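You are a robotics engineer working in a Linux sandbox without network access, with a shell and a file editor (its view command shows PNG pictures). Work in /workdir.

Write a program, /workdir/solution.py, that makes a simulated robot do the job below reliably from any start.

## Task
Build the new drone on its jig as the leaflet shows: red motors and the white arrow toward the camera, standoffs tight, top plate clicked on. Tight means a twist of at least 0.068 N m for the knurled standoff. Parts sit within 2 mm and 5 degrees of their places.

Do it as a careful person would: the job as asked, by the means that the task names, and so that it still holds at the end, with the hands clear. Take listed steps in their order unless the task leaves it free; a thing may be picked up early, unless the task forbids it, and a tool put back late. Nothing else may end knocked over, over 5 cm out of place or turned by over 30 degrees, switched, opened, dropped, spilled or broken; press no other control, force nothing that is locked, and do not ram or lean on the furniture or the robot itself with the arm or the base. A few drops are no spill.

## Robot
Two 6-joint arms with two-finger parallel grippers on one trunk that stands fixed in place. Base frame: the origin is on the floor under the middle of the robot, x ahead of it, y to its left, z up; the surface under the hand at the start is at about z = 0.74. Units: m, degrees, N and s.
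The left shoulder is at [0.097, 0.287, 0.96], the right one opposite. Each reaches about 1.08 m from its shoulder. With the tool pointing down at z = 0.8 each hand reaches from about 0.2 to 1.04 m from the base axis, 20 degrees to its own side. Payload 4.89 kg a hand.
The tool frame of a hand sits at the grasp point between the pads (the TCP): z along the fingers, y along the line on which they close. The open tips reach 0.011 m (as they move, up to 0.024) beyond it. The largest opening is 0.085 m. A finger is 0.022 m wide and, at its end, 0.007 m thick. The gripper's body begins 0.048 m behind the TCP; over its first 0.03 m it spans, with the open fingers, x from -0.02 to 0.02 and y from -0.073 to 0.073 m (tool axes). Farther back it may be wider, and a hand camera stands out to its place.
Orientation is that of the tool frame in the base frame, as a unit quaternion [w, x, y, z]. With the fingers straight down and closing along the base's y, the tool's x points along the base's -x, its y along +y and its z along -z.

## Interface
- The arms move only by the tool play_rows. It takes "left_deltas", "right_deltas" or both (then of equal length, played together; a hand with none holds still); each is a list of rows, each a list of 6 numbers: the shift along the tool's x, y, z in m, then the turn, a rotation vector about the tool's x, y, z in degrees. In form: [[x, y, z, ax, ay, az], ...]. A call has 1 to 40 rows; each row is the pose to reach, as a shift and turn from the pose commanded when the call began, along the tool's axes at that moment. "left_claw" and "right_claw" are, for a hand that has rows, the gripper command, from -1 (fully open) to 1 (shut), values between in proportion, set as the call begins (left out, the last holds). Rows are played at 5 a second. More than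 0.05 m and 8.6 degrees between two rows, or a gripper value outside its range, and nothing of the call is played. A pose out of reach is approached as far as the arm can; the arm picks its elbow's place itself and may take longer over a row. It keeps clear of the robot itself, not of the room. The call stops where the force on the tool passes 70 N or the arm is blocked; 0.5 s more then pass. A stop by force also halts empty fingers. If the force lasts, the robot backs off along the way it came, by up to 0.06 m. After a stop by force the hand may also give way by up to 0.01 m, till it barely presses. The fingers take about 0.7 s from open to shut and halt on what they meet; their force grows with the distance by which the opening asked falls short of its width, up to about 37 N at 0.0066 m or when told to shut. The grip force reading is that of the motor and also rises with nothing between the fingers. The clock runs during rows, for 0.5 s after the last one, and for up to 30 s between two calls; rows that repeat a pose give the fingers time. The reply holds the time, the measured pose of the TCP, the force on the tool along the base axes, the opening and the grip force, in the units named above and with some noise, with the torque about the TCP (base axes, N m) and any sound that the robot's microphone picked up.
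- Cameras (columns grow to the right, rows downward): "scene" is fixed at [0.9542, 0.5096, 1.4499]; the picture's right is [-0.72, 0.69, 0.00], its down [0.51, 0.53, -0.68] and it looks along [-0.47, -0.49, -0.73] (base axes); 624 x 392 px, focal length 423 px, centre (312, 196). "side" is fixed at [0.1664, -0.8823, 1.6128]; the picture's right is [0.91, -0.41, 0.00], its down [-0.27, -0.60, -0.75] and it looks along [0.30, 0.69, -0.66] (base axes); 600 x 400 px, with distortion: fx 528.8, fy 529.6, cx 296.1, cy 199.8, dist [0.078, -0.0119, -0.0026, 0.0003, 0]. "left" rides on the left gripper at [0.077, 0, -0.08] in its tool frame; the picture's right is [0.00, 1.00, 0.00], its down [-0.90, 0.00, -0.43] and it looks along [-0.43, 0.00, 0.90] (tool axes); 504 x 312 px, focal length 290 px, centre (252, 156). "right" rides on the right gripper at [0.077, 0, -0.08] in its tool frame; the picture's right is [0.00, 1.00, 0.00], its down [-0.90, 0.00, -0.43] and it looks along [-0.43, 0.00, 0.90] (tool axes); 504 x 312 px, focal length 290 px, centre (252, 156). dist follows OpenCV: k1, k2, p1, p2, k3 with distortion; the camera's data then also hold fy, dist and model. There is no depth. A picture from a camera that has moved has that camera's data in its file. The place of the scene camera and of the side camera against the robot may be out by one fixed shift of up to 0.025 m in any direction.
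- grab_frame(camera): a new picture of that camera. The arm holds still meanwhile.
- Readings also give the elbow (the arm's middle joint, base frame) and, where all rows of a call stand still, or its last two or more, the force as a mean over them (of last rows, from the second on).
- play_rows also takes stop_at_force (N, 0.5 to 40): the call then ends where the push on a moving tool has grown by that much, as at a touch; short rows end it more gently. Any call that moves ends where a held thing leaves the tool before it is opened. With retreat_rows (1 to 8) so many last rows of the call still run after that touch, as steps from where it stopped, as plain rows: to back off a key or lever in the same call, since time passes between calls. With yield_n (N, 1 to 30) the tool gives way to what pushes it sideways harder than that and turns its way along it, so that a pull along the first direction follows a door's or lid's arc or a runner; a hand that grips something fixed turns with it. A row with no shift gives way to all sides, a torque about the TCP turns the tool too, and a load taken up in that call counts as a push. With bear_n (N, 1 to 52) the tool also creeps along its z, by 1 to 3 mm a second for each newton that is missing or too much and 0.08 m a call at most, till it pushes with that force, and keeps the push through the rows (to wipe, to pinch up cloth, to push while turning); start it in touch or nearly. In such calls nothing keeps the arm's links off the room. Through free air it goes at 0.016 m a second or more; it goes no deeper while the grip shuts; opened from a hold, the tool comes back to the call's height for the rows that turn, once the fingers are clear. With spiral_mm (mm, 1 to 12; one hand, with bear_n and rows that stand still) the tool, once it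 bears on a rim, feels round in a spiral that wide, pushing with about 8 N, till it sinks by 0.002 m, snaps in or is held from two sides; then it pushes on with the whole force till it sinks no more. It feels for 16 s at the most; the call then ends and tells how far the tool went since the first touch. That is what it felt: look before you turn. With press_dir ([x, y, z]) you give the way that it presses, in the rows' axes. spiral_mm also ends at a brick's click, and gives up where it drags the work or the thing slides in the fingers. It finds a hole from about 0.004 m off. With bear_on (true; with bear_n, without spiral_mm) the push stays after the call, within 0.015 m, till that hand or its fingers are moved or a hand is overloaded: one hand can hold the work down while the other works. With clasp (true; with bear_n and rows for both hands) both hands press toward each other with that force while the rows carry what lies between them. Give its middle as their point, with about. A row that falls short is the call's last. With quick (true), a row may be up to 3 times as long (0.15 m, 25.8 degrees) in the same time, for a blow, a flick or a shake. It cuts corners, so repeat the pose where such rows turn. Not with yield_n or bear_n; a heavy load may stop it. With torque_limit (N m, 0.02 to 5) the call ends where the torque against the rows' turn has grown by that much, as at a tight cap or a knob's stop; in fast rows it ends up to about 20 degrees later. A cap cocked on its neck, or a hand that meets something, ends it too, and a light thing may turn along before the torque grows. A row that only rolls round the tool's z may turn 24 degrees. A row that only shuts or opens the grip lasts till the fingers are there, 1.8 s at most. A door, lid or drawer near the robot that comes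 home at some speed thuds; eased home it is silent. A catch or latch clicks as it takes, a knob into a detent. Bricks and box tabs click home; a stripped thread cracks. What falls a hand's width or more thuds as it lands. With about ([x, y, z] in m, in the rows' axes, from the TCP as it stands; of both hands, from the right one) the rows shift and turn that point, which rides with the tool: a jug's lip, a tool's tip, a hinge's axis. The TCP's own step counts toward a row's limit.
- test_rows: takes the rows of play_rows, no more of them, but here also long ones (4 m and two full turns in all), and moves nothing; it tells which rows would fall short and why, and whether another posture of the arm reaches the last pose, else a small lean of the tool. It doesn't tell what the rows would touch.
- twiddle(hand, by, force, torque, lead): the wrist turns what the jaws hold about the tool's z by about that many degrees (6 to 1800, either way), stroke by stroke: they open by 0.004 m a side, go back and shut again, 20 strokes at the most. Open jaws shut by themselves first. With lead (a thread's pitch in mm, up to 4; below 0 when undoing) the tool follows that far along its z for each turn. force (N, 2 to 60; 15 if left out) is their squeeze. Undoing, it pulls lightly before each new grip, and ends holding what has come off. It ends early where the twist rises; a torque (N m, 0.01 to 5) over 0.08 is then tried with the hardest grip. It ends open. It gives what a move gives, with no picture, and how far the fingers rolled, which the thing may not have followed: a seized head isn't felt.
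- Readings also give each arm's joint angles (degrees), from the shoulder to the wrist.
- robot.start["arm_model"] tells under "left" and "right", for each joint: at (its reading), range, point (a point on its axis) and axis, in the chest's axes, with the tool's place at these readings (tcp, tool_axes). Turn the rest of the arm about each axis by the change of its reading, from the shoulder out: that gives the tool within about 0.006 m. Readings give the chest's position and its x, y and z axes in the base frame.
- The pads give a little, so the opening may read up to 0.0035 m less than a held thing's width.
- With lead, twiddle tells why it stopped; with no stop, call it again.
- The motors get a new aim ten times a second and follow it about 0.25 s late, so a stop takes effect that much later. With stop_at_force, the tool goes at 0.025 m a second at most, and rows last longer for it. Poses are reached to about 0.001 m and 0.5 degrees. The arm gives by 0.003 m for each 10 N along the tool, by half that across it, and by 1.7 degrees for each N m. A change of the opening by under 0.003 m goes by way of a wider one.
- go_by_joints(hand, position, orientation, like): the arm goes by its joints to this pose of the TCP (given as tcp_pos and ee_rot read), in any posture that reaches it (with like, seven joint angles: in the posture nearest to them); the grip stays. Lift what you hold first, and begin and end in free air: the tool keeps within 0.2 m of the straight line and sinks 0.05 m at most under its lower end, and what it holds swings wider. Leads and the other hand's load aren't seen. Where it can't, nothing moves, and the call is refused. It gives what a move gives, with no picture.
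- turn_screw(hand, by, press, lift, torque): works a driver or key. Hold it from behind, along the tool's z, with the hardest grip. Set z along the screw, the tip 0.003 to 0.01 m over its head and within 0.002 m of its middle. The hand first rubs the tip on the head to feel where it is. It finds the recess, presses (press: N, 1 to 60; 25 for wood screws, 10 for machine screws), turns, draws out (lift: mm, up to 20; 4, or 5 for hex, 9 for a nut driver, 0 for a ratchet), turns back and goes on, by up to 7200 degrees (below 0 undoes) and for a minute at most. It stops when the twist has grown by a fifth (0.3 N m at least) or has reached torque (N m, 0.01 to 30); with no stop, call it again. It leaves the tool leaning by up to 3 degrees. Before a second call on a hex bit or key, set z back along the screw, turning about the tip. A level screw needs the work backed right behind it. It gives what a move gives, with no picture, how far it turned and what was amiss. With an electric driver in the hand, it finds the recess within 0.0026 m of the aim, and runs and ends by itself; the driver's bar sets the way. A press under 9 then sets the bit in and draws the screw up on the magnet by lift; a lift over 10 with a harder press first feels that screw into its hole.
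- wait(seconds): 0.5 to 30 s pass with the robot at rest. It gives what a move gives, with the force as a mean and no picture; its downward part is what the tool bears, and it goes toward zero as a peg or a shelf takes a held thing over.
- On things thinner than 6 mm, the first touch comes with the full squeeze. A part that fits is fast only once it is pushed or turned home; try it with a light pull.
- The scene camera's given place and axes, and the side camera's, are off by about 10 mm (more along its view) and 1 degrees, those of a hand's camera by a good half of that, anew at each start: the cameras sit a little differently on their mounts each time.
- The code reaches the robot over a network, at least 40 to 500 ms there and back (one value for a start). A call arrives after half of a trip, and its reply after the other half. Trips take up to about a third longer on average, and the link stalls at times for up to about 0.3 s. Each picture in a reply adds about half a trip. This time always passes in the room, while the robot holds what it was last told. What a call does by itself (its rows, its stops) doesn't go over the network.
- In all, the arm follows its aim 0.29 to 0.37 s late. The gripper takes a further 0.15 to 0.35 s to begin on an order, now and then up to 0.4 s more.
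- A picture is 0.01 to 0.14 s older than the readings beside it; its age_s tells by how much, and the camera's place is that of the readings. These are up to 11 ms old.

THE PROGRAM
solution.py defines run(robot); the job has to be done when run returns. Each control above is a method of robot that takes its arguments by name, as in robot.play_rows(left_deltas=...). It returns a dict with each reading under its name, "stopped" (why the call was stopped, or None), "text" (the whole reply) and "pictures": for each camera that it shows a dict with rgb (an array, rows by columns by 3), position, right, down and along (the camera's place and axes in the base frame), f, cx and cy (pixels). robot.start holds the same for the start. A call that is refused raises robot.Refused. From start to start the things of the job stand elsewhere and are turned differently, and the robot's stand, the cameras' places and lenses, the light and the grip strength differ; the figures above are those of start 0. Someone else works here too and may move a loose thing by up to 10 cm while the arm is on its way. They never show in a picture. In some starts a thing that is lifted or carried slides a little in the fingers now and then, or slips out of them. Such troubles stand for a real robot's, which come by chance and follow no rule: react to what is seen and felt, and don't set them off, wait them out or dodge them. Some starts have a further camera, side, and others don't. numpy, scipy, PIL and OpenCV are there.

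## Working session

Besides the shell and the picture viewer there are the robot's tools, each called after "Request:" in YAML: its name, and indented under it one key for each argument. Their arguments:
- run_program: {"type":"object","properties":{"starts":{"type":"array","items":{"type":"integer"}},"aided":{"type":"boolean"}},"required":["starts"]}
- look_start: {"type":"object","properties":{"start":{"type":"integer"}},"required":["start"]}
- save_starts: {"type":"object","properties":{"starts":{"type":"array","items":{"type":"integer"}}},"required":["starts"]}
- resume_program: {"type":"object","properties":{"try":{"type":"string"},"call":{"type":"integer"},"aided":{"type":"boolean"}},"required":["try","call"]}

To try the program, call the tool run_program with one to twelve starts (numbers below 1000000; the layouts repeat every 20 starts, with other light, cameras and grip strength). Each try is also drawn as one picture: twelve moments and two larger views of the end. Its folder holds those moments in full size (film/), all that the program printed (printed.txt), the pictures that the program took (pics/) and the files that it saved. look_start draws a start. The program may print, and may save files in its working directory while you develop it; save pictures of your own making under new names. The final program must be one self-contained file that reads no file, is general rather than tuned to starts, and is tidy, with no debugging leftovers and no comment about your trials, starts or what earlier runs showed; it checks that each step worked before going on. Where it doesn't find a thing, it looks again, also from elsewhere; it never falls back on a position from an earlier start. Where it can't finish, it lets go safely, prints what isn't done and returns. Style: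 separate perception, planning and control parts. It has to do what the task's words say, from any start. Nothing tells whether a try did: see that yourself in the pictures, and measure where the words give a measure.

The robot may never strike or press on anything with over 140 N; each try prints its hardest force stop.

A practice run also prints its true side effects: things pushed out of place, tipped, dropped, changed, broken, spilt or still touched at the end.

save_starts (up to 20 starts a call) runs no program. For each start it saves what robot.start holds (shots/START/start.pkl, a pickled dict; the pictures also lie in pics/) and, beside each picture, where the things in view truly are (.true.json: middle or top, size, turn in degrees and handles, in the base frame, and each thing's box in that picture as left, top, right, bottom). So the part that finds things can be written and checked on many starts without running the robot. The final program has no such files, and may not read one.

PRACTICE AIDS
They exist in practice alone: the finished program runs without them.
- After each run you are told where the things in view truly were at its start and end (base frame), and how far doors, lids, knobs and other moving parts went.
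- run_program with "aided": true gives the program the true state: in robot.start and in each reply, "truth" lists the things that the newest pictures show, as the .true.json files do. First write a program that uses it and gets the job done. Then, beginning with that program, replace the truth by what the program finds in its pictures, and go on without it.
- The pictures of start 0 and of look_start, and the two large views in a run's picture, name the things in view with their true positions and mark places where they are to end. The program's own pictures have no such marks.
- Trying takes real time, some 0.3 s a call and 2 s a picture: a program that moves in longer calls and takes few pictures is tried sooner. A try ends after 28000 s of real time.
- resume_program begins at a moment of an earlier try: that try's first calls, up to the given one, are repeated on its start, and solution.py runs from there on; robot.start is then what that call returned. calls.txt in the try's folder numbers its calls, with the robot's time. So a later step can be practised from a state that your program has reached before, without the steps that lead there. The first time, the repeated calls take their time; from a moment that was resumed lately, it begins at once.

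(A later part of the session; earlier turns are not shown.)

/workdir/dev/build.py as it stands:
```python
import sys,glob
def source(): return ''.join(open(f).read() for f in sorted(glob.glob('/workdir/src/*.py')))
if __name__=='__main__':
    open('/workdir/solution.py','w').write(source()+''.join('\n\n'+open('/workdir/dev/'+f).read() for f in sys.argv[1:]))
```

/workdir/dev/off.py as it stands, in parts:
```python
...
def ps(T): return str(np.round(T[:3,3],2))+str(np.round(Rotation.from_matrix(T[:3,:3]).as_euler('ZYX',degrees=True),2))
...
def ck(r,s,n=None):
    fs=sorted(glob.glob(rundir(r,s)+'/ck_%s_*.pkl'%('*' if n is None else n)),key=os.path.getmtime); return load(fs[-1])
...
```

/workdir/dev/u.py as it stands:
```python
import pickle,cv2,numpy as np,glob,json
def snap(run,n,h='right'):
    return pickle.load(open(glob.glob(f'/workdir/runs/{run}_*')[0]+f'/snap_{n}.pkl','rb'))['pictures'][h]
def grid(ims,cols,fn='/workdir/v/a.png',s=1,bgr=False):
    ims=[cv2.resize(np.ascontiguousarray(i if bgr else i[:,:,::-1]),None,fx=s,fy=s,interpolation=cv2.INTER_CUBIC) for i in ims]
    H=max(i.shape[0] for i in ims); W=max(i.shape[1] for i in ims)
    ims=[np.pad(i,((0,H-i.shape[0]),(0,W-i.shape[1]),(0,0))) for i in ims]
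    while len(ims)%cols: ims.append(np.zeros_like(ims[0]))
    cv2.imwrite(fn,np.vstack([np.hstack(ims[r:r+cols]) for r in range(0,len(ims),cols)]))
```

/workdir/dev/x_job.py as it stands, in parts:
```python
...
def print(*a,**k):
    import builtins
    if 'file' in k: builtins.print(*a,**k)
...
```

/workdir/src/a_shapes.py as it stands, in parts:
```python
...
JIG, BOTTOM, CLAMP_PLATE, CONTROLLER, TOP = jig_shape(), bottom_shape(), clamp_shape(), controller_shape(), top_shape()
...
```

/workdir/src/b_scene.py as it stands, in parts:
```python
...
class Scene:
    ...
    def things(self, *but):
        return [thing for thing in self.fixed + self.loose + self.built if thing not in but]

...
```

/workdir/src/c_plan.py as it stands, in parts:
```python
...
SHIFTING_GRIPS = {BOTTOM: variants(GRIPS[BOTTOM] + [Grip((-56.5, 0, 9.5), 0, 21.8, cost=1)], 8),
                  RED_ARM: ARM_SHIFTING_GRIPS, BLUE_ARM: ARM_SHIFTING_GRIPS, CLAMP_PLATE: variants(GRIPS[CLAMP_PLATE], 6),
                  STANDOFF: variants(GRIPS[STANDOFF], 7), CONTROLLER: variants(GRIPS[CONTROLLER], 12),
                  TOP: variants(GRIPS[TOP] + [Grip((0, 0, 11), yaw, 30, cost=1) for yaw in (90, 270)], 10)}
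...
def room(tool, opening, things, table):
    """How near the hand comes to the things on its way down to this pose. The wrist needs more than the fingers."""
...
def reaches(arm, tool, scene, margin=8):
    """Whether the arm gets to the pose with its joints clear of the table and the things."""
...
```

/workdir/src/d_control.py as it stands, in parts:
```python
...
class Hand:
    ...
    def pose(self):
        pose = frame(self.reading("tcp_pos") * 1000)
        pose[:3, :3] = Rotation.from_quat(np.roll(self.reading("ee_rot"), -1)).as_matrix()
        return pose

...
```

View /workdir/v/a.png

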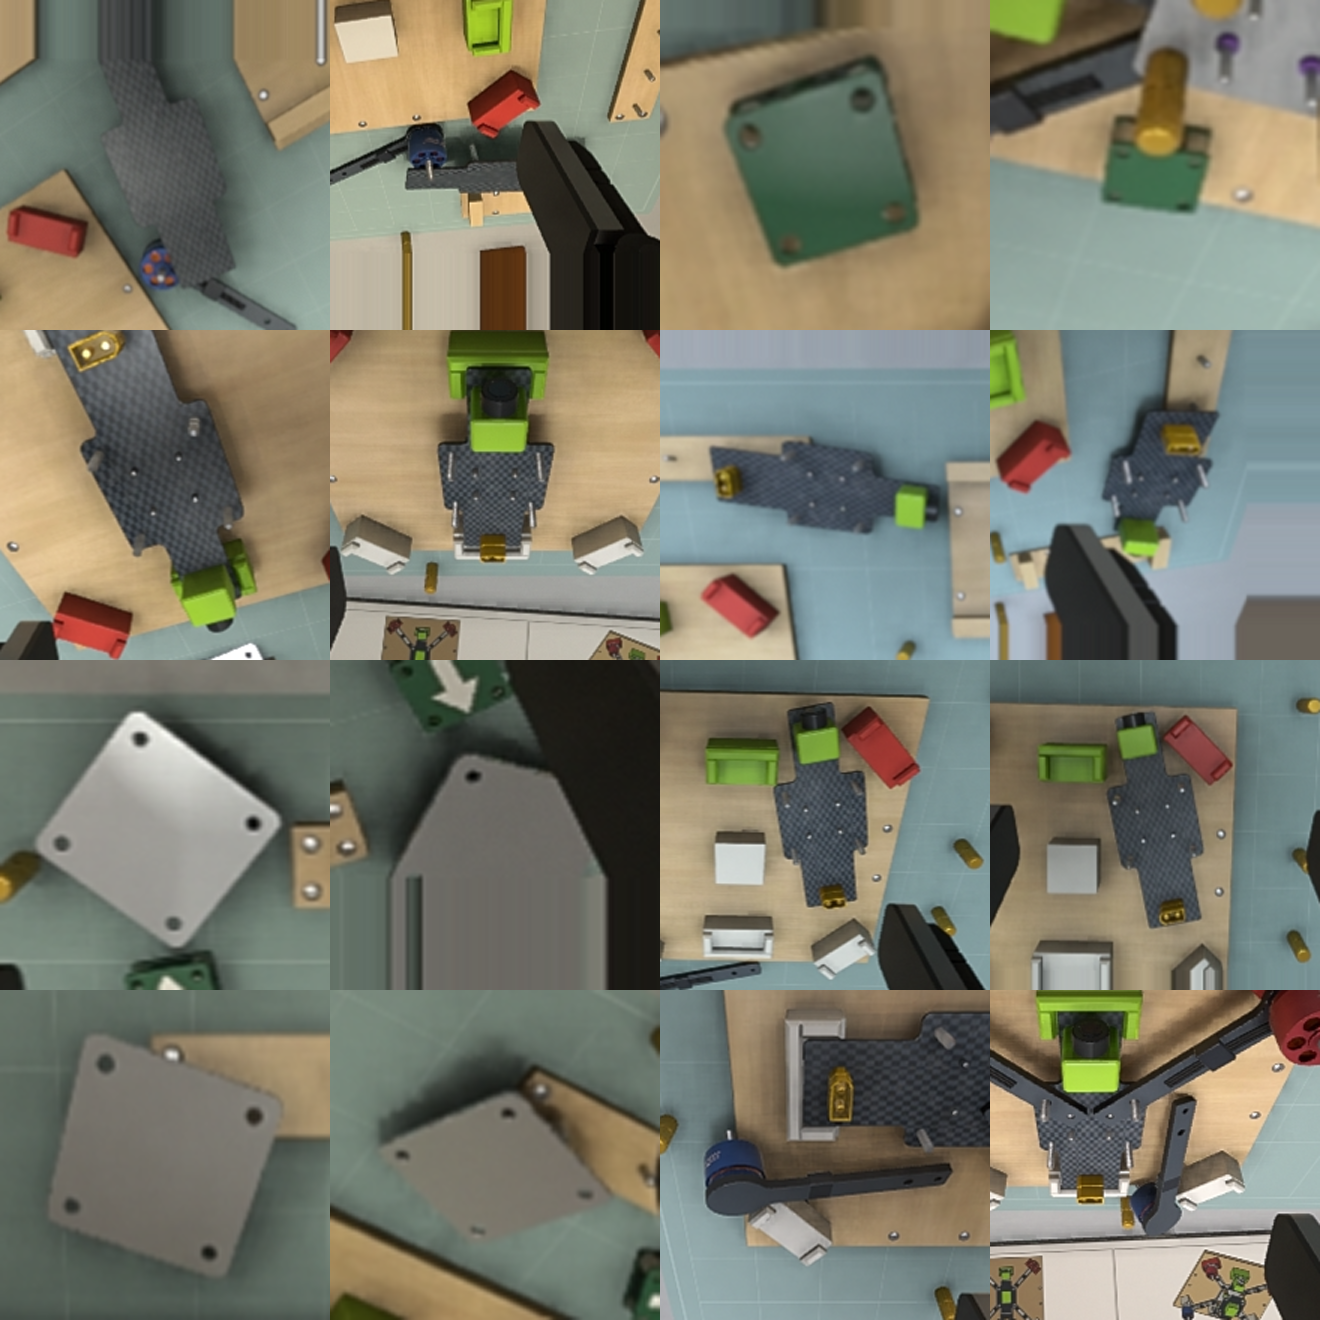

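```bash
cd /workdir; grep -vE "^  #" runs/023_start76/log.txt | cut -c1-150 | grep -E "bottom|measure|TAKE|jig" | head -8; cd dev; cat > t41.py <<'E'
from off import *
job=ck(23,76); sc=job.scene; hands=list(job.hands.values())
t=[t for t in sc.loose if t.shape is BOTTOM][0]
for g in SHIFTING_GRIPS[BOTTOM]:
    tool=t.pose@g.pose; print(ps(tool)[-24:],{o.shape.name:round(room(tool,g.openings[0],[o],sc.table),1) for o in sc.things(t) if room(tool,g.openings[0],[o],sc.table)<6},[reaches(h.arm,tool,sc) for h in hands])
E
python3 t41.py; cd ..; for s in 82 79 73 74 75; do echo "== $s"; grep -nE -B9 -A1 "CHECK .* False|does not go|missed|has left the" runs/023_start$s/log.txt | grep -vE "grab_frame|#.*rows[0-9]+  " | cut -c1-175 | tail -9; done
```

```text
found bottom plate [274.12 215.24  18.79][11.04 -4.57  6.1 ] 0.75
jig [645.94  49.82 739.99][-0.04  0.    0.  ] ['jig', 'rack', 'stand', 'block', 'leaflet', 'camera box'] MISSING []
measure standoff [ 88.68 -34.75   7.96][ 0.04  0.   -0.  ] -> True [ 88.48 -35.12   7.94][ 0.04  0.   -0.  ] [0.9, 0.86, 0.91]
TAKE left standoff [ 88.48 -35.12   7.94][ 0.04  0.   -0.  ] grip [-0.  0. 39.][120.   0. 180.] to [  85. -150.    0.][0.04 0.   0.  ]
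TROUBLE there is no way to grip the bottom plate
TROUBLE there is no way to grip the bottom plate
TROUBLE there is no way to grip the bottom plate
TROUBLE there is no way to grip the bottom plate
  11.     -4.57 -173.9 ] {'leaflet': np.float64(-33.0)} [False, True]
-169.      4.57  173.9 ] {'leaflet': np.float64(-26.1)} [False, True]
  11.     -4.57 -173.9 ] {'leaflet': np.float64(-28.6)} [False, True]
  13.16   15.31 -173.69] {'leaflet': np.float64(-33.5)} [False, True]
  11.     -4.57 -173.9 ] {'leaflet': np.float64(-33.0)} [False, True]
   8.72  -24.45 -173.32] {'leaflet': np.float64(-15.3)} [False, True]
-169.      4.57  173.9 ] {'leaflet': np.float64(-27.8)} [False, True]
-171.28   24.45  173.32] {'leaflet': np.float64(-15.3)} [False, True]
-169.      4.57  173.9 ] {'leaflet': np.float64(-19.6)} [False, True]
-166.84  -15.31  173.69] {'leaflet': np.float64(-33.6)} [False, True]
== 82
257-  #192 403s r rows3 {'claw': -1.0} [765.7 -50.8 850.9] F [1.1, -0.2, -0.1] w85.2 g0   
259-  #194 406s r rows4 {'claw': -1.0} [696.   20.  851.7] F [-0.2, 0.6, 0.3] w85.2 g0   
261-  #196 408s r rows3 {'claw': -1.0} [718.7 -26.8 851. ] F [0.2, 0.6, 0.6] w85.2 g0   
263-frame [-0.12 -0.49 23.23][ 0.   -0.09  0.24]
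264-measure blue motor arm [-0.33 -0.4  27.  ][45.01  0.    0.  ] -> False [-0.33 -0.4  27.  ][45.01  0.    0.  ] [0.28, 0.29, 0.36]
265:CHECK blue motor arm False [0.23 0.   0.01]
266-  #198 415s r rows4 {'claw': -1.0} [752.6  78.1 851.3] F [0.1, 0.7, -0.2] w85.2 g0   
== 79
696-follow blue motor arm  pin [-0.6  0.1 -0.  -0.   0.  -1.8] 0.75 free [-0.5 -0.  -0.4 -0.1  2.2 -1.5] 0.77 
698-   miss [ 0.3 -0.9 17.5]
699-  #557 1102s l rows23 {'stop_at_force': 2} [621.8 -77.9 815.3] F [0.6, -0.2, -0.6] w27.9 g44 stopped in row 7 (left): TOUCH  
700-   miss [-0.8 -1.4 12.5]
701-  #558 1104s l rows4 {'bear_n': 3, 'press_dir': [-0.0008007551120706827, -0.0018337292066418634, 0.9999979981122199]} [623.2 -77.2 811.4] F [0.3, 1.0, -0.2] w27.9 g43   
702-   miss [ 0.4 -0.8  8.7]
704:TROUBLE the blue motor arm does not go into its place
705-RECOVER
== 73
827-TAKE right top plate [  42.15 -180.51   -0.33][160.31  -0.49   0.11] grip [ 0.   -0.   35.15][ -0.   0. 180.] to [ 0.62 -0.53 51.5 ][179.97   0.     0.  ]
828-  #615 1557s r rows2 {'claw': 0.22} [ 738.9 -230.6  824.9] F [0.4, 0.2, 0.1] w33.2 g0   
831-  #618 1562s r rows8 {'stop_at_force': 4} [ 738.1 -231.   775.3] F [0.7, -0.2, 0.4] w33.4 g0   
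832-  #619 1564s r rows2 {'claw': 1.0} [ 738.1 -230.9  775.4] F [-0.3, -0.1, -0.4] w0.0 g31   
834-load top plate [ 0.11  0.41 35.69][  0.33   0.13 179.91] pin [-0.6 -1.4  0.  -0.  -0.  -0.9] 0.11 free [-0.9 -2.2  0.4 -0.  -0.  -0.9]
835-  #621 1567s r rows2 {'claw': 0.22} [ 738.1 -230.9  775.4] F [0.1, 0.5, -0.1] w32.6 g0   
836:TROUBLE the fingers missed the top plate
837-RECOVER
== 74
717-measure flight controller [ -62.71 -167.14   -0.02][120.59  -0.1   -0.19] -> True [ -62.9  -167.49    0.01][120.49   0.06   0.65] [0.8, 0.83, 0.84]
718-TAKE right flight controller [ -62.9  -167.49    0.01][120.49   0.06   0.65] grip [ 0.   0.  26.4][ 90.   0. 180.] to [-0.44 -0.22 35.5 ][-0.42  0.    0.  ]
719-  #533 1403s r rows2 {'claw': 0.13} [ 583.2 -116.4  815.8] F [-0.4, 0.3, -0.3] w37.3 g0   
721-  #535 1407s r rows8 {'stop_at_force': 4} [ 583.2 -117.2  766.1] F [-0.1, 1.0, -0.3] w37.3 g0   
722-  #536 1408s r rows2 {'claw': 1.0} [ 583.3 -117.3  766.1] F [-0.2, -0.6, -1.1] w0.4 g16   
724-load flight controller [ 0.25 -0.17 26.34][  90.17   -0.22 -179.94] pin [ 0.6 -0.4  0.  -0.  -0.  -0.2] 0.28 free [ 0.4 -0.4  0.3 -0.  -0.  -0.1]
725-  #538 1410s r rows2 {'claw': 0.13} [ 583.3 -117.3  766.1] F [-0.2, 0.5, -0.3] w36.7 g0   
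726:TROUBLE the fingers missed the flight controller
727-RECOVER
== 75
211-  #184 350s l rows2 {'claw': 1.0} [593.2 -38.2 800. ] F [0.8, -1.9, 2.0] w22.0 g39   
213-load bottom plate [57.08 -0.22 34.  ][  0.06   0.17 179.85] pin [-0.4 -0.2  0.  -0.   0.   0.3] 0.79 free [-0.4 -0.3  0.1 -0.3  0.2  0.2]
216-SEAT bottom plate [ 0.  0. 24.][-0.  0.  0.]
217:TROUBLE the bottom plate has left the fingers
218-RECOVER
```

```bash
cd /workdir; wc -l src/*; ls runs | tail -15
```

```text
  300 src/a_geometry.py
   93 src/a_shapes.py
  163 src/b_fit.py
  183 src/b_jig.py
  142 src/b_parts.py
   98 src/b_scene.py
   76 src/c_kin.py
  244 src/c_plan.py
  144 src/d_control.py
  355 src/e_job.py
 1798 total
022_start69
022_start70
022_start71
023_start72
023_start73
023_start74
023_start75
023_start76
023_start77
023_start78
023_start79
023_start82
023_start87
023_start88
023_start91
```

```bash
cd /workdir; cat src/a_geometry.py src/a_shapes.py
```

```text
"""Builds the drone on its jig, in the order that the leaflet shows.

The file has five parts: geometry and the shapes of the things, perception, planning,
control, and the job itself. Lengths are in millimetres and angles in degrees throughout;
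only the Hand class and the pictures convert from and to the robot's metres.
"""
import collections
import copy
import functools
import itertools

import cv2
import numpy as np
from scipy.spatial.transform import Rotation

# ======================================================================================
# Geometry
# ======================================================================================
UP = np.array([0.0, 0.0, 1.0])


def unit(v):
    return v / np.maximum(np.linalg.norm(v, axis=-1, keepdims=True), 1e-9)


def dot(a, b):
    return (a * b).sum(-1)


def wrap(angle):
    return (angle + 180.0) % 360.0 - 180.0


def frame(place=(0, 0, 0), yaw=0.0, pitch=0.0, roll=0.0):
    pose = np.eye(4)
    pose[:3, :3] = Rotation.from_euler("ZYX", [yaw, pitch, roll], degrees=True).as_matrix()
    pose[:3, 3] = place
    return pose


def screw(shift, turn):
    """The pose with this shift and this rotation vector."""
    pose = frame(shift)
    pose[:3, :3] = Rotation.from_rotvec(turn, degrees=True).as_matrix()
    return pose


def inverse(pose):
    return np.linalg.inv(pose)


def apply(pose, points):
    return np.asarray(points, float) @ pose[:3, :3].T + pose[:3, 3]


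def shifted(pose, shift):
    return frame(shift) @ pose


def raised(pose, height):
    return shifted(pose, UP * height)


def turn_of(pose):
    return Rotation.from_matrix(pose[:3, :3]).as_rotvec(degrees=True)


def yaw_of(pose):
    return np.degrees(np.arctan2(pose[1, 0], pose[0, 0]))


def tilt_of(pose):
    return np.degrees(np.arccos(np.clip(pose[2, 2], -1, 1)))


def level(pose, z=None):
    return frame((*pose[:2, 3], pose[2, 3] if z is None else z), yaw_of(pose))


def gap(a, b):
    """Distance and angle between two poses."""
    step = inverse(a) @ b
    return np.linalg.norm(step[:3, 3]), np.linalg.norm(turn_of(step))


def turned_about(pose, point, turn):
    """The pose turned by a rotation vector (base axes) about a point."""
    return frame(point) @ screw((0, 0, 0), turn) @ frame(-np.asarray(point, float)) @ pose


class Block:
    """An upright prism with rounded corners, of which all shapes are made.

    edges names the edges that pictures show well: t the top rim, b the bottom rim, v the
    upright ones, c creases too (not only outlines). tone is the colour of its top.
    """

    def __init__(self, x, y, length, width, z0, z1, r=0.0, yaw=0.0, bevel=0.0, edges="tbv", tone=None):
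        self.pose = frame((x, y, 0), yaw)
        self.half = np.array([length, width]) / 2
        self.z0, self.z1, self.r, self.bevel, self.edges, self.tone = z0, z1, r, bevel, edges, tone

    def local(self, points):
        return (points - self.pose[:3, 3]) @ self.pose[:3, :3]

    def flat_distance(self, xy):
        q = np.abs(xy) - (self.half - self.r)
        return np.linalg.norm(np.maximum(q, 0), axis=-1) + np.minimum(q.max(-1), 0) - self.r

    def distance(self, points):
        p = self.local(points)
        flat = self.flat_distance(p[..., :2])
        high = np.maximum(self.z0 - p[..., 2], p[..., 2] - self.z1)
        return np.hypot(np.maximum(flat, 0), np.maximum(high, 0)) + np.minimum(np.maximum(flat, high), 0)

    def hides(self, points, eye, margin):
        """Which of the lines from the points to the eye pass within the margin of the block."""
        p, ray = self.local(points), self.local(eye) - self.local(points)
        ray = np.where(np.abs(ray) < 1e-6, 1e-6, ray)
        a = (np.r_[-self.half, self.z0] - margin - p) / ray
        b = (np.r_[self.half, self.z1] + margin - p) / ray
        enter, leave = np.maximum(np.minimum(a, b).max(1), 0), np.minimum(np.maximum(a, b).min(1), 1)
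        hit = enter < leave
        if self.r > 0 and hit.any():
            along = enter[hit, None] + (leave - enter)[hit, None] * np.linspace(0, 1, 7)
            passing = p[hit, None, :2] + along[..., None] * ray[hit, None, :2]
            hit[hit] = self.flat_distance(passing).min(1) < margin
        return hit

    def outline(self, spacing):
        """Points on the outline at z = 0 and its outward normals there."""
        points, normals = [], []
        core = self.half - self.r
        for side in range(4):
            out = np.array([np.cos(side * np.pi / 2), np.sin(side * np.pi / 2), 0])
            along = np.cross(UP, out)
            depth, reach = core[side % 2], core[1 - side % 2]
            for share in spread(2 * reach, spacing):
                points.append(out * (depth + self.r) + along * reach * (2 * share - 1))
                normals.append(out)
            for share in spread(self.r * np.pi / 2, min(spacing, self.r) if self.r > 0.9 else spacing):
                normals.append(out * np.cos(share * np.pi / 2) + along * np.sin(share * np.pi / 2))
                points.append(out * depth + along * reach + normals[-1] * self.r)
        return apply(self.pose, points), np.array(normals) @ self.pose[:3, :3].T

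    def skin(self, spacing):
        """Points all over the surface."""
        xs, ys, zs = (np.linspace(low, high, int((high - low) / spacing) + 2)
                      for low, high in zip([*-self.half, self.z0], [*self.half, self.z1]))
        grid = np.array(list(itertools.product(xs, ys)))
        core = np.clip(grid, self.r - self.half, self.half - self.r)
        rim = (self.flat_distance(grid) > -1e-6)[:, None]
        grid = np.where(rim & (self.r > 0), core + unit(grid - core) * self.r, grid)
        layers = [np.c_[layer, np.full(len(layer), z)] for z in zs for layer in [grid if z in (zs[0], zs[-1]) else grid[rim[:, 0]]]]
        return apply(self.pose, np.vstack(layers))

    def edge_samples(self, spacing):
        """Rows of: core point, the two faces' normals, radius, crease flag, way to the twin rim."""
        points, normals = self.outline(spacing)
        crease, thick = "c" in self.edges, self.z1 - self.z0
        rows = []
        for p, n in zip(points, normals):
            if "t" in self.edges:
                rows.append([*(p - n * self.bevel + UP * (self.z1 - self.bevel)), *UP, *n, self.bevel, crease, -thick])
            if "b" in self.edges:
                rows.append([*(p + UP * self.z0), *-UP, *n, 0, False, thick])
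        if "v" in self.edges:
            for (sx, sy), share in itertools.product(CORNERS, spread(thick - self.bevel, spacing)):
                core = apply(self.pose, [*((self.half - self.r) * (sx, sy)), self.z0 + share * (thick - self.bevel)])
                rows.append([*core, *self.pose[:3, 0] * sx, *self.pose[:3, 1] * sy, self.r, crease and self.r < 1, 0])
        return np.array(rows, float).reshape(-1, 12)


CORNERS = [(1, 1), (-1, 1), (-1, -1), (1, -1)]


def spread(length, spacing):
    count = int(round(length / spacing + 0.013))
    return (np.arange(count) + 0.5) / max(count, 1)


def disc(x, y, diameter, z0, z1, **looks):
    return Block(x, y, diameter, diameter, z0, z1, r=diameter / 2, **looks)


def ring(x, y, diameter, z):
    """A round hole or mark in a level face."""
    angles = np.linspace(0, 2 * np.pi, int(np.clip(diameter * 3.3, 10, 20)), endpoint=False)
    out = np.c_[np.cos(angles), np.sin(angles), 0 * angles]
    return mark_rows(np.array([x, y, z]) + out * diameter / 2, out)


def painted(corners, z, spacing=1.0):
    """A polygon drawn on a level face."""
    corners = np.c_[corners, np.full(len(corners), z)]
    points, normals = [], []
    for a, b in zip(corners, np.roll(corners, -1, 0)):
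        for share in spread(np.linalg.norm(b - a), spacing):
            points.append(a + (b - a) * share)
            normals.append(unit(np.cross(b - a, UP)))
    return mark_rows(np.array(points), np.array(normals))


def mark_rows(points, normals):
    return np.array([[*p, *UP, *n, 0, 2, 0] for p, n in zip(points, normals)], float)


class Shape:
    """A rigid thing: blocks, and the holes and marks on them."""

    def __init__(self, name, blocks, marks=(), spacing=1.5, skin_spacing=4):
        self.name, self.blocks = name, blocks
        rows, owners = [], []
        for number, block in enumerate(blocks):
            own = block.edge_samples(spacing)
            on_edge = own[:, :3] + unit(own[:, 3:6] + own[:, 6:9]) * own[:, 9:10] + own[:, 6:9] * 0.7
            for other in blocks:
                if other is not block and len(own):
                    keep = other.distance(on_edge + own[:, 3:6] * -0.2) > 0.1
                    own, on_edge = own[keep], on_edge[keep]
            rows.append(own)
            owners += [number] * len(own)
        for number, mark in enumerate(marks):
            rows.append(mark)
            owners += [len(blocks) + number] * len(mark)
        self.rows, self.owner = np.vstack(rows), np.array(owners)
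        self.skin = np.vstack([block.skin(skin_spacing) for block in blocks])
        low, high = self.skin.min(0), self.skin.max(0)
        self.middle, self.radius = (low + high) / 2, np.linalg.norm(high - low) / 2
        self.bounds = Block(*self.middle[:2], *(high - low)[:2] + 1, low[2], high[2])

    def distance(self, points):
        return np.min([block.distance(points) for block in self.blocks], axis=0)

    def hides(self, points, eye, margin):
        hidden = self.bounds.hides(points, eye, margin)
        if hidden.any():
            hidden[hidden] = np.any([block.hides(points[hidden], eye, margin) for block in self.blocks], axis=0)
        return hidden

    def hides_own(self, points, owners, eye):
        hidden = np.zeros(len(points), bool)
        for number, block in enumerate(self.blocks):
            hidden |= block.hides(points, eye, -0.05) & (owners != number)
        return hidden

    def edges_from(self, eye, every=1):
        """The edge samples as seen from an eye, or from each of several: points, tangents, outward normals, shown or not."""
        core, face_a, face_b, radius, kind = (self.rows[::every, s] for s in (np.s_[:3], np.s_[3:6], np.s_[6:9], np.s_[9:10], np.s_[10:11]))
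        points = core
        for _ in range(2 if every == 1 else 1):
            sight = unit(eye - points)
            a, b = dot(face_a, sight)[..., None], dot(face_b, sight)[..., None]
            outline = (a > 0) != (b > 0)
            out = unit(np.where(outline, face_a * np.abs(b) + face_b * np.abs(a), face_a + face_b))
            points = core + out * radius
        shown = np.where(kind == 2, a > 0.3, outline | ((kind == 1) & (a > 0) & (b > 0)))
        return points, np.cross(face_a, face_b), np.where(outline & (kind != 2), out, face_b), shown[..., 0]


class Thing:
    """A shape at a pose in the base frame. trouble counts, for each grip, how often it failed on this thing."""

    def __init__(self, shape, pose):
        self.shape, self.pose = shape, pose
        self.trouble = collections.Counter()

    @property
    def middle(self):
        return apply(self.pose, self.shape.middle)

    def distance(self, points):
        return self.shape.distance(apply(inverse(self.pose), points))


def distance_between(one, two):
    """The least distance between two things; only roughly where it is more than 25."""
    far = np.linalg.norm(one.middle - two.middle) - one.shape.radius - two.shape.radius
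    least = max(far, 25)
    for a, b in ((one, two), (two, one)) if far < 25 else ():
        points = apply(inverse(b.pose) @ a.pose, a.shape.skin)
        points = points[b.shape.bounds.distance(points) < least]
        if len(points):
            least = min(least, b.shape.distance(points).min())
    return least


def clearance(moving, things):
    return min(distance_between(a, b) for a in moving for b in things)


def lowest(things):
    return min(apply(thing.pose, thing.shape.skin)[:, 2].min() for thing in things)


def support_height(point, things, table):
    """The height of the level surface under a point."""
    tops = [thing.pose[2, 3] + block.z1 for thing in things for block in thing.shape.blocks
            if block.flat_distance(block.local(apply(inverse(thing.pose), point))[:2]) < 0]
    return max(tops, default=table)


# ======================================================================================
# Shapes. A part's z = 0 is its underside. The jig's x points from the camera to the tail.
# ======================================================================================
TABLE, REACH, LEAFLET_WIDTH = 740.0, 1100.0, 420.0
STUD, POST, MOTOR, STUD_HOLE = 21.1, 10.0, 112.6, 29.9
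BOARD_TOP, SEAT, PLATE, BAR, CLAMP = 7.9, 23.4, 2.6, 4.4, 2.6


def jig_shape():
    blocks = [Block(0, 0, 207.3, 207.3, 0.2, BOARD_TOP, edges="tbvc"),
              Block(0, 0, 31.4, 31.4, BOARD_TOP, SEAT, edges="tbvc")]
    wall = dict(r=0.5, bevel=2.7, edges="t")
    for end, width in ((-1, 39.7), (1, 48.8)):
        blocks += [Block(end * 67.4, 0, 22.2, width, BOARD_TOP, SEAT, edges="tbvc"),
                   Block(end * 76.2, 0, 4.6, width, SEAT, 30.3, **wall)]
        blocks += [Block(end * 68.6, side * (width - 4.6) / 2, 19.8, 4.6, SEAT, 30.3, **wall) for side in (-1, 1)]
    for yaw in (45, 135, -135, -45):
        turn = frame(yaw=yaw)
        blocks.append(Block(*apply(turn, (110.1, 0, 0))[:2], 19.6, 41.3, BOARD_TOP, SEAT + PLATE, yaw=yaw, edges="tbvc"))
        blocks += [Block(*apply(turn, (111.8, side * 18.3, 0))[:2], 13.8, 4.6, SEAT + PLATE, 31.7, yaw=yaw, **wall) for side in (-1, 1)]
    return Shape("jig", blocks, [ring(sx * 20, sy * 96, 6.8, 8.1) for sx, sy in CORNERS], spacing=3)


def bottom_shape():
    blocks = [Block(0, 0, 56.2, 56.2, 0, PLATE, r=4.5), Block(-36.2, 0, 72.4, 26.2, 0, PLATE, r=2.5),
              Block(36.2, 0, 72.4, 36.2, 0, PLATE, r=2.5), Block(-56.5, 0, 17.2, 21.4, PLATE, 24.2, r=1.4, bevel=1.4),
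              Block(58.2, 0.6, 8.2, 15.2, PLATE, 18, r=1.5), Block(-69, 0, 8, 13, 7, 20, edges="")]
    blocks += [disc(sx * STUD, sy * STUD, 3.9, PLATE, 17.6, bevel=0.8, edges="tv") for sx, sy in CORNERS]
    blocks += [disc(sx * POST, sy * POST, 2.7, PLATE, 5.5, edges="") for sx, sy in CORNERS]
    return Shape("bottom plate", blocks)


def arm_shape(name):
    blocks = [Block(60.5, 0, 104.4, 13, 0, BAR, r=1.8), disc(MOTOR, 0, 28.7, 0, BAR),
              disc(MOTOR, 0, 27.6, BAR, 25, bevel=2.4, edges="tv"), disc(MOTOR, 0, 4.9, 25, 38.9, bevel=0.5, edges="tv"),
              Block(74.3, 0, 11.2, 13, BAR, 6.3, edges="t")]
    return Shape(name, blocks, [ring(13.9, 0, 3.0, BAR), ring(STUD_HOLE, 0, 4.6, BAR)])


def clamp_shape():
    blocks = [Block(0, 0, 56, 56, 0, CLAMP, r=4.3, edges="tc")]
    blocks += [disc(sx * POST, sy * POST, 5.3, CLAMP, 4.9) for sx, sy in CORNERS]
    blocks += [disc(sx * POST, sy * POST, 3.0, 4.9, 14.8, bevel=0.6, edges="tv") for sx, sy in CORNERS]
    return Shape("clamp plate", blocks, [ring(sx * STUD, sy * STUD, 4.85, CLAMP) for sx, sy in CORNERS])


def controller_shape():
    blocks = [Block(0, 0, 27.7, 27.7, 9.4, 10.9, r=2.1, edges="tc"), Block(0, 0, 27.7, 27.7, 0, 1.6, r=2.1, edges="b"),
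              Block(0, 0, 26, 26, 1.6, 9.4, edges="")]
    arrow = [(-12.2, 0), (-1.7, -7.4), (-1.7, -2.65), (10.3, -2.65), (10.3, 2.65), (-1.7, 2.65), (-1.7, 7.4)]
    return Shape("flight controller", blocks, [painted(arrow, 10.9)] + [ring(sx * POST, sy * POST, 3.8, 10.9) for sx, sy in CORNERS])


def top_shape():
    blocks = [Block(0, 0, 55.8, 55.8, 7.2, 9, r=5.2), Block(0, 0, 86, 29.9, 7.2, 9, r=3.5),
              Block(0, 0, 28.8, 23.2, 9, 23, r=1.4, bevel=1.4)]
    blocks += [disc(sx * STUD, sy * STUD, 14, 0.4, 7.2, edges="bv") for sx, sy in CORNERS]
    return Shape("top plate", blocks)


def tip_reach(width):
    """How far the finger tips reach beyond the TCP at this opening."""
    return np.sqrt(57.5 ** 2 - (width / 2 - 5.7) ** 2) - 33


@functools.cache
def finger_shape(width):
    tip, blocks = tip_reach(width), []
    for side in (-1, 1):
        blocks += [Block(0, side * (width / 2 + 3.75), 22, 7.5, tip - 38, tip, edges=""),
                   Block(0, side * (width / 2 + 10), 17, 7, tip - 38, tip - 5, edges=""),
                   Block(0, side * (width / 2 + 14), 39, 34, tip - 60, tip - 37, edges="")]
    return Shape("fingers", blocks)


NOMINAL_MOUNT = frame((77, 0, -80), pitch=-25.5) @ frame(yaw=90)
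JIG, BOTTOM, CLAMP_PLATE, CONTROLLER, TOP = jig_shape(), bottom_shape(), clamp_shape(), controller_shape(), top_shape()
RED_ARM, BLUE_ARM = arm_shape("red motor arm"), arm_shape("blue motor arm")
STANDOFF = Shape("standoff", [disc(0, 0, 9.8, 0, 23.6, bevel=1.4)], spacing=1.0)
CAMERA_BOX = Shape("camera box", [Block(0, 0, 47.6, 47.6, 0, 20, edges="tbvc")], spacing=3)

# The holders that belong to the jig, in its frame.
HOLDERS = [Shape("rack", [Block(-175, 60, 27.5, 143.5, 0, 5.7, edges="tbvc")]
                 + [disc(-175, y, 3.5, 5.7, 14, edges="tv") for y in (6, 42, 78, 114)], spacing=3),
           Shape("stand", [Block(-110, 245, 123.8, 47.6, 0, 3, edges="tbvc")]
                 + [Block(x, 245, 11.6, 47.6, 3, 11.8, edges="tvc") for x in (-160, -60)], spacing=3),
           Shape("block", [Block(-160, -245, 31.4, 31.4, 0, 11.8, edges="tbvc")], spacing=3)]

# The gripper's body with its camera, and the wrist, in the tool's frame.
WRIST = Shape("wrist", [Block(0, 0, 40, 146, -78, -48, edges=""), disc(0, 0, 90, -200, -78, edges=""), disc(0, 0, 124, -330, -200, edges=""),
                        Block(-30, 0, 64, 60, -150, -58, edges=""), Block(69, 0, 74, 66, -115, -62, edges="")], skin_spacing=14)
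```

```bash
cd /workdir; cat src/b_parts.py
```

```text
# The ways in which a thing may rest, as pitches and rolls.
LEVEL = [(0, 0)]
LEANING = [lean for lean in itertools.product(range(-32, 33, 8), repeat=2) if 0 < np.hypot(*lean) < 34]
ROLLED = [(pitch, side * roll) for pitch in range(-24, 25, 6) for roll in range(45, 121, 15) for side in (-1, 1)]


class Kind:
    """How a sort of thing is told: a coloured patch on it, and the turn after which it looks the same."""

    def __init__(self, shape, count, colour, anchor, areas, period):
        self.shape, self.count, self.colour, self.areas, self.period = shape, count, colour, areas, period
        self.anchor, self.has_motor = np.array(anchor, float), shape in (RED_ARM, BLUE_ARM)

    def turns(self, leans):
        return Rotation.from_euler("ZYX", [(yaw, *lean) for yaw in range(0, self.period, 4) for lean in leans], degrees=True).as_matrix()


KINDS = {kind.shape: kind for kind in (
    Kind(CAMERA_BOX, 1, "orange", (0, 0, 17), (1500, 5000), 90),
    Kind(TOP, 1, "lime", (0, 0, 20), (300, 1500), 180),
    Kind(BOTTOM, 1, "lime", (-56.5, 0, 19), (200, 1300), 360),
    Kind(RED_ARM, 2, "red", (MOTOR, 0, 18), (250, 1500), 360),
    Kind(BLUE_ARM, 2, "blue", (MOTOR, 0, 18), (250, 1500), 360),
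    Kind(CLAMP_PLATE, 1, "purple", (0, 0, 3), (1200, 4000), 90),
    Kind(CONTROLLER, 1, "white", (-0.5, 0, 10.6), (85, 260), 360),
    Kind(STANDOFF, 4, "brass", (0, 0, 12), (35, 450), 360))}


def anchors(kind, views, table):
    """Where the kind's coloured patches are, best first, by crossing the lines of sight of several views."""
    height = table + kind.anchor[2]
    sights = [(view, point, unit(point - view.camera[:3, 3])) for view in views
              for point in spots(view, kind.colour, height, *kind.areas, kind.has_motor) if np.hypot(*point[:2]) < REACH]
    found = []
    for view, point, ray in sights:
        options = point + np.arange(-7, 64, 1.5)[:, None] * ray / ray[2]
        support = -0.004 * np.abs(options[:, 2] - height)
        for other in views:
            misses = [np.linalg.norm(np.cross(options - p, r), axis=1) for v, p, r in sights if v is other and v is not view]
            if misses:
                support += robust(np.min(misses, axis=0), 5)
        found.append((support.max(), options[support.argmax()]))
    kept = []
    for _, point in sorted(found, key=lambda entry: -entry[0]):
        if all(np.linalg.norm(point - other) > 7 for other in kept):
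            kept.append(point)
    return kept


def best_views(point, views, count=3):
    """The views that show the point nearest and most centrally."""
    def rank(view):
        return np.linalg.norm(point - view.camera[:3, 3]) * (1 + np.abs(view.project(point) - view.centre).max() / 400)
    return sorted((view for view in views if view.shows(point[None], border=8)[0]), key=rank)[:count]


def likely_poses(kind, turns, anchor, views, table):
    """The best few of the poses that put the kind's patch at the anchor, by a quick look at their outlines."""
    places, counts = anchor - turns @ kind.anchor, 0
    for view in views:
        eyes = (view.camera[:3, 3] - places)[:, None] @ turns
        points, tangents, _, shown = kind.shape.edges_from(eyes, max(2, len(kind.shape.rows) // 150))
        points = points @ turns.transpose(0, 2, 1) + places[:, None]
        counts = counts + view.quick_look(points, tangents @ turns.transpose(0, 2, 1), shown)
    scores = counts[0] / (counts[1] + 20) - 0.02 * np.maximum(table - 3 - points[..., 2].min(1), 0)
    poses = []
    for index in np.argsort(-scores)[:100]:
        pose = frame(places[index])
        pose[:3, :3] = turns[index]
        if scores[index] > 0.3 and len(poses) < 3 and all(gap(pose, other)[1] > 13 for other in poses):
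            poses.append(pose)
    return poses


def first_guesses(kind, anchor, views, table, fixed):
    """Poses worth trying for a patch: level ones first, then leaning or lying ones."""
    if kind.shape is STANDOFF:
        ground = np.r_[anchor[:2], support_height(anchor, fixed, table)]
        yield frame(ground)
        lying = [frame(ground + UP * 5, yaw, 90) @ frame(-kind.anchor) for yaw in range(0, 180, 15)]
        yield max(lying, key=lambda pose: agreement(STANDOFF, pose, views)[0])
    else:
        for leans in [LEVEL, LEANING] + [ROLLED] * kind.has_motor:
            yield from likely_poses(kind, kind.turns(leans), anchor, views, table)


def refine(shape, pose, views, reaches, others=()):
    """fit_pose for a part at rest. A standoff is too small to show a lean."""
    if shape is STANDOFF:
        return fit_pose(shape, pose, views, reaches, others, (9, 9, 0.1, 0.01, 0.01, 15 if tilt_of(pose) > 45 else 0.01))
    return fit_pose(shape, pose, views, reaches, others, (9, 9, 4, 5, 5, 9))


def brass_share(pose, views):
    """How much of a standoff's length at this pose has its colour."""
    axis = apply(pose, [(0, 0, z) for z in range(3, 22, 2)])
    shown = [(view, np.round(view.project(axis[view.shows(axis)])).astype(int)) for view in views]
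    return np.concatenate([colour_mask(view, "brass")[p[:, 1], p[:, 0]] for view, p in shown] + [[0]]).mean()


def rated(shape, pose, views, others):
    """The thing at this pose, with a score for how well the views bear it out."""
    thing = Thing(shape, pose)
    thing.score, count = agreement(shape, pose, views, others)
    thing.score *= min(1, count / 30, brass_share(pose, views) / 0.6 if shape is STANDOFF else 1)
    return thing


def thing_at(kind, anchor, views, table, fixed):
    """The thing of this kind that best explains an anchor, or None."""
    views, best = best_views(anchor, views), None
    for pose in first_guesses(kind, anchor, views, table, fixed) if views else ():
        thing = rated(kind.shape, refine(kind.shape, pose, views, (5, 3, 2, 2), fixed), views, fixed)
        if thing.score > 0.4:
            thing = rated(kind.shape, refine(kind.shape, thing.pose, views, (3, 2, 2), fixed), views, fixed)
        resting = -8 < lowest([thing]) - table < 32 or any(distance_between(thing, part) < 3 for part in fixed if part.shape in KINDS)
        if resting and np.linalg.norm((apply(thing.pose, kind.anchor) - anchor) * (1, 1, 0.5)) < 16:
            best = thing if thing.score > (best.score if best else 0.45) else best
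        if best and best.score > 0.76:
            break
    return best


def find_things(kinds, views, table, fixed, known):
    """Things of these kinds other than the fixed and the known ones, the clearest first."""
    def unclaimed(point, things):
        return all(thing.distance(point) > 3 for thing in things)

    found, kept = [], []
    for kind in kinds:
        for anchor in anchors(kind, views, table):
            if sum(thing.shape is kind.shape for thing in known + [t for t in found if t.score > 0.72]) >= kind.count:
                break
            solid = [thing for thing in fixed if kind.shape is not STANDOFF or thing.shape.name == "leaflet"]
            if all(thing.distance(anchor) > 1 for thing in solid) and unclaimed(anchor, known + [t for t in found if t.score > 0.6]):
                found += filter(None, [thing_at(kind, anchor, views, table, fixed)])
    for thing in sorted(found, key=lambda t: -t.score + 0.3 * (t.shape is STANDOFF)):
        if unclaimed(apply(thing.pose, KINDS[thing.shape].anchor), kept):
            kept.append(thing)
    return kept
```

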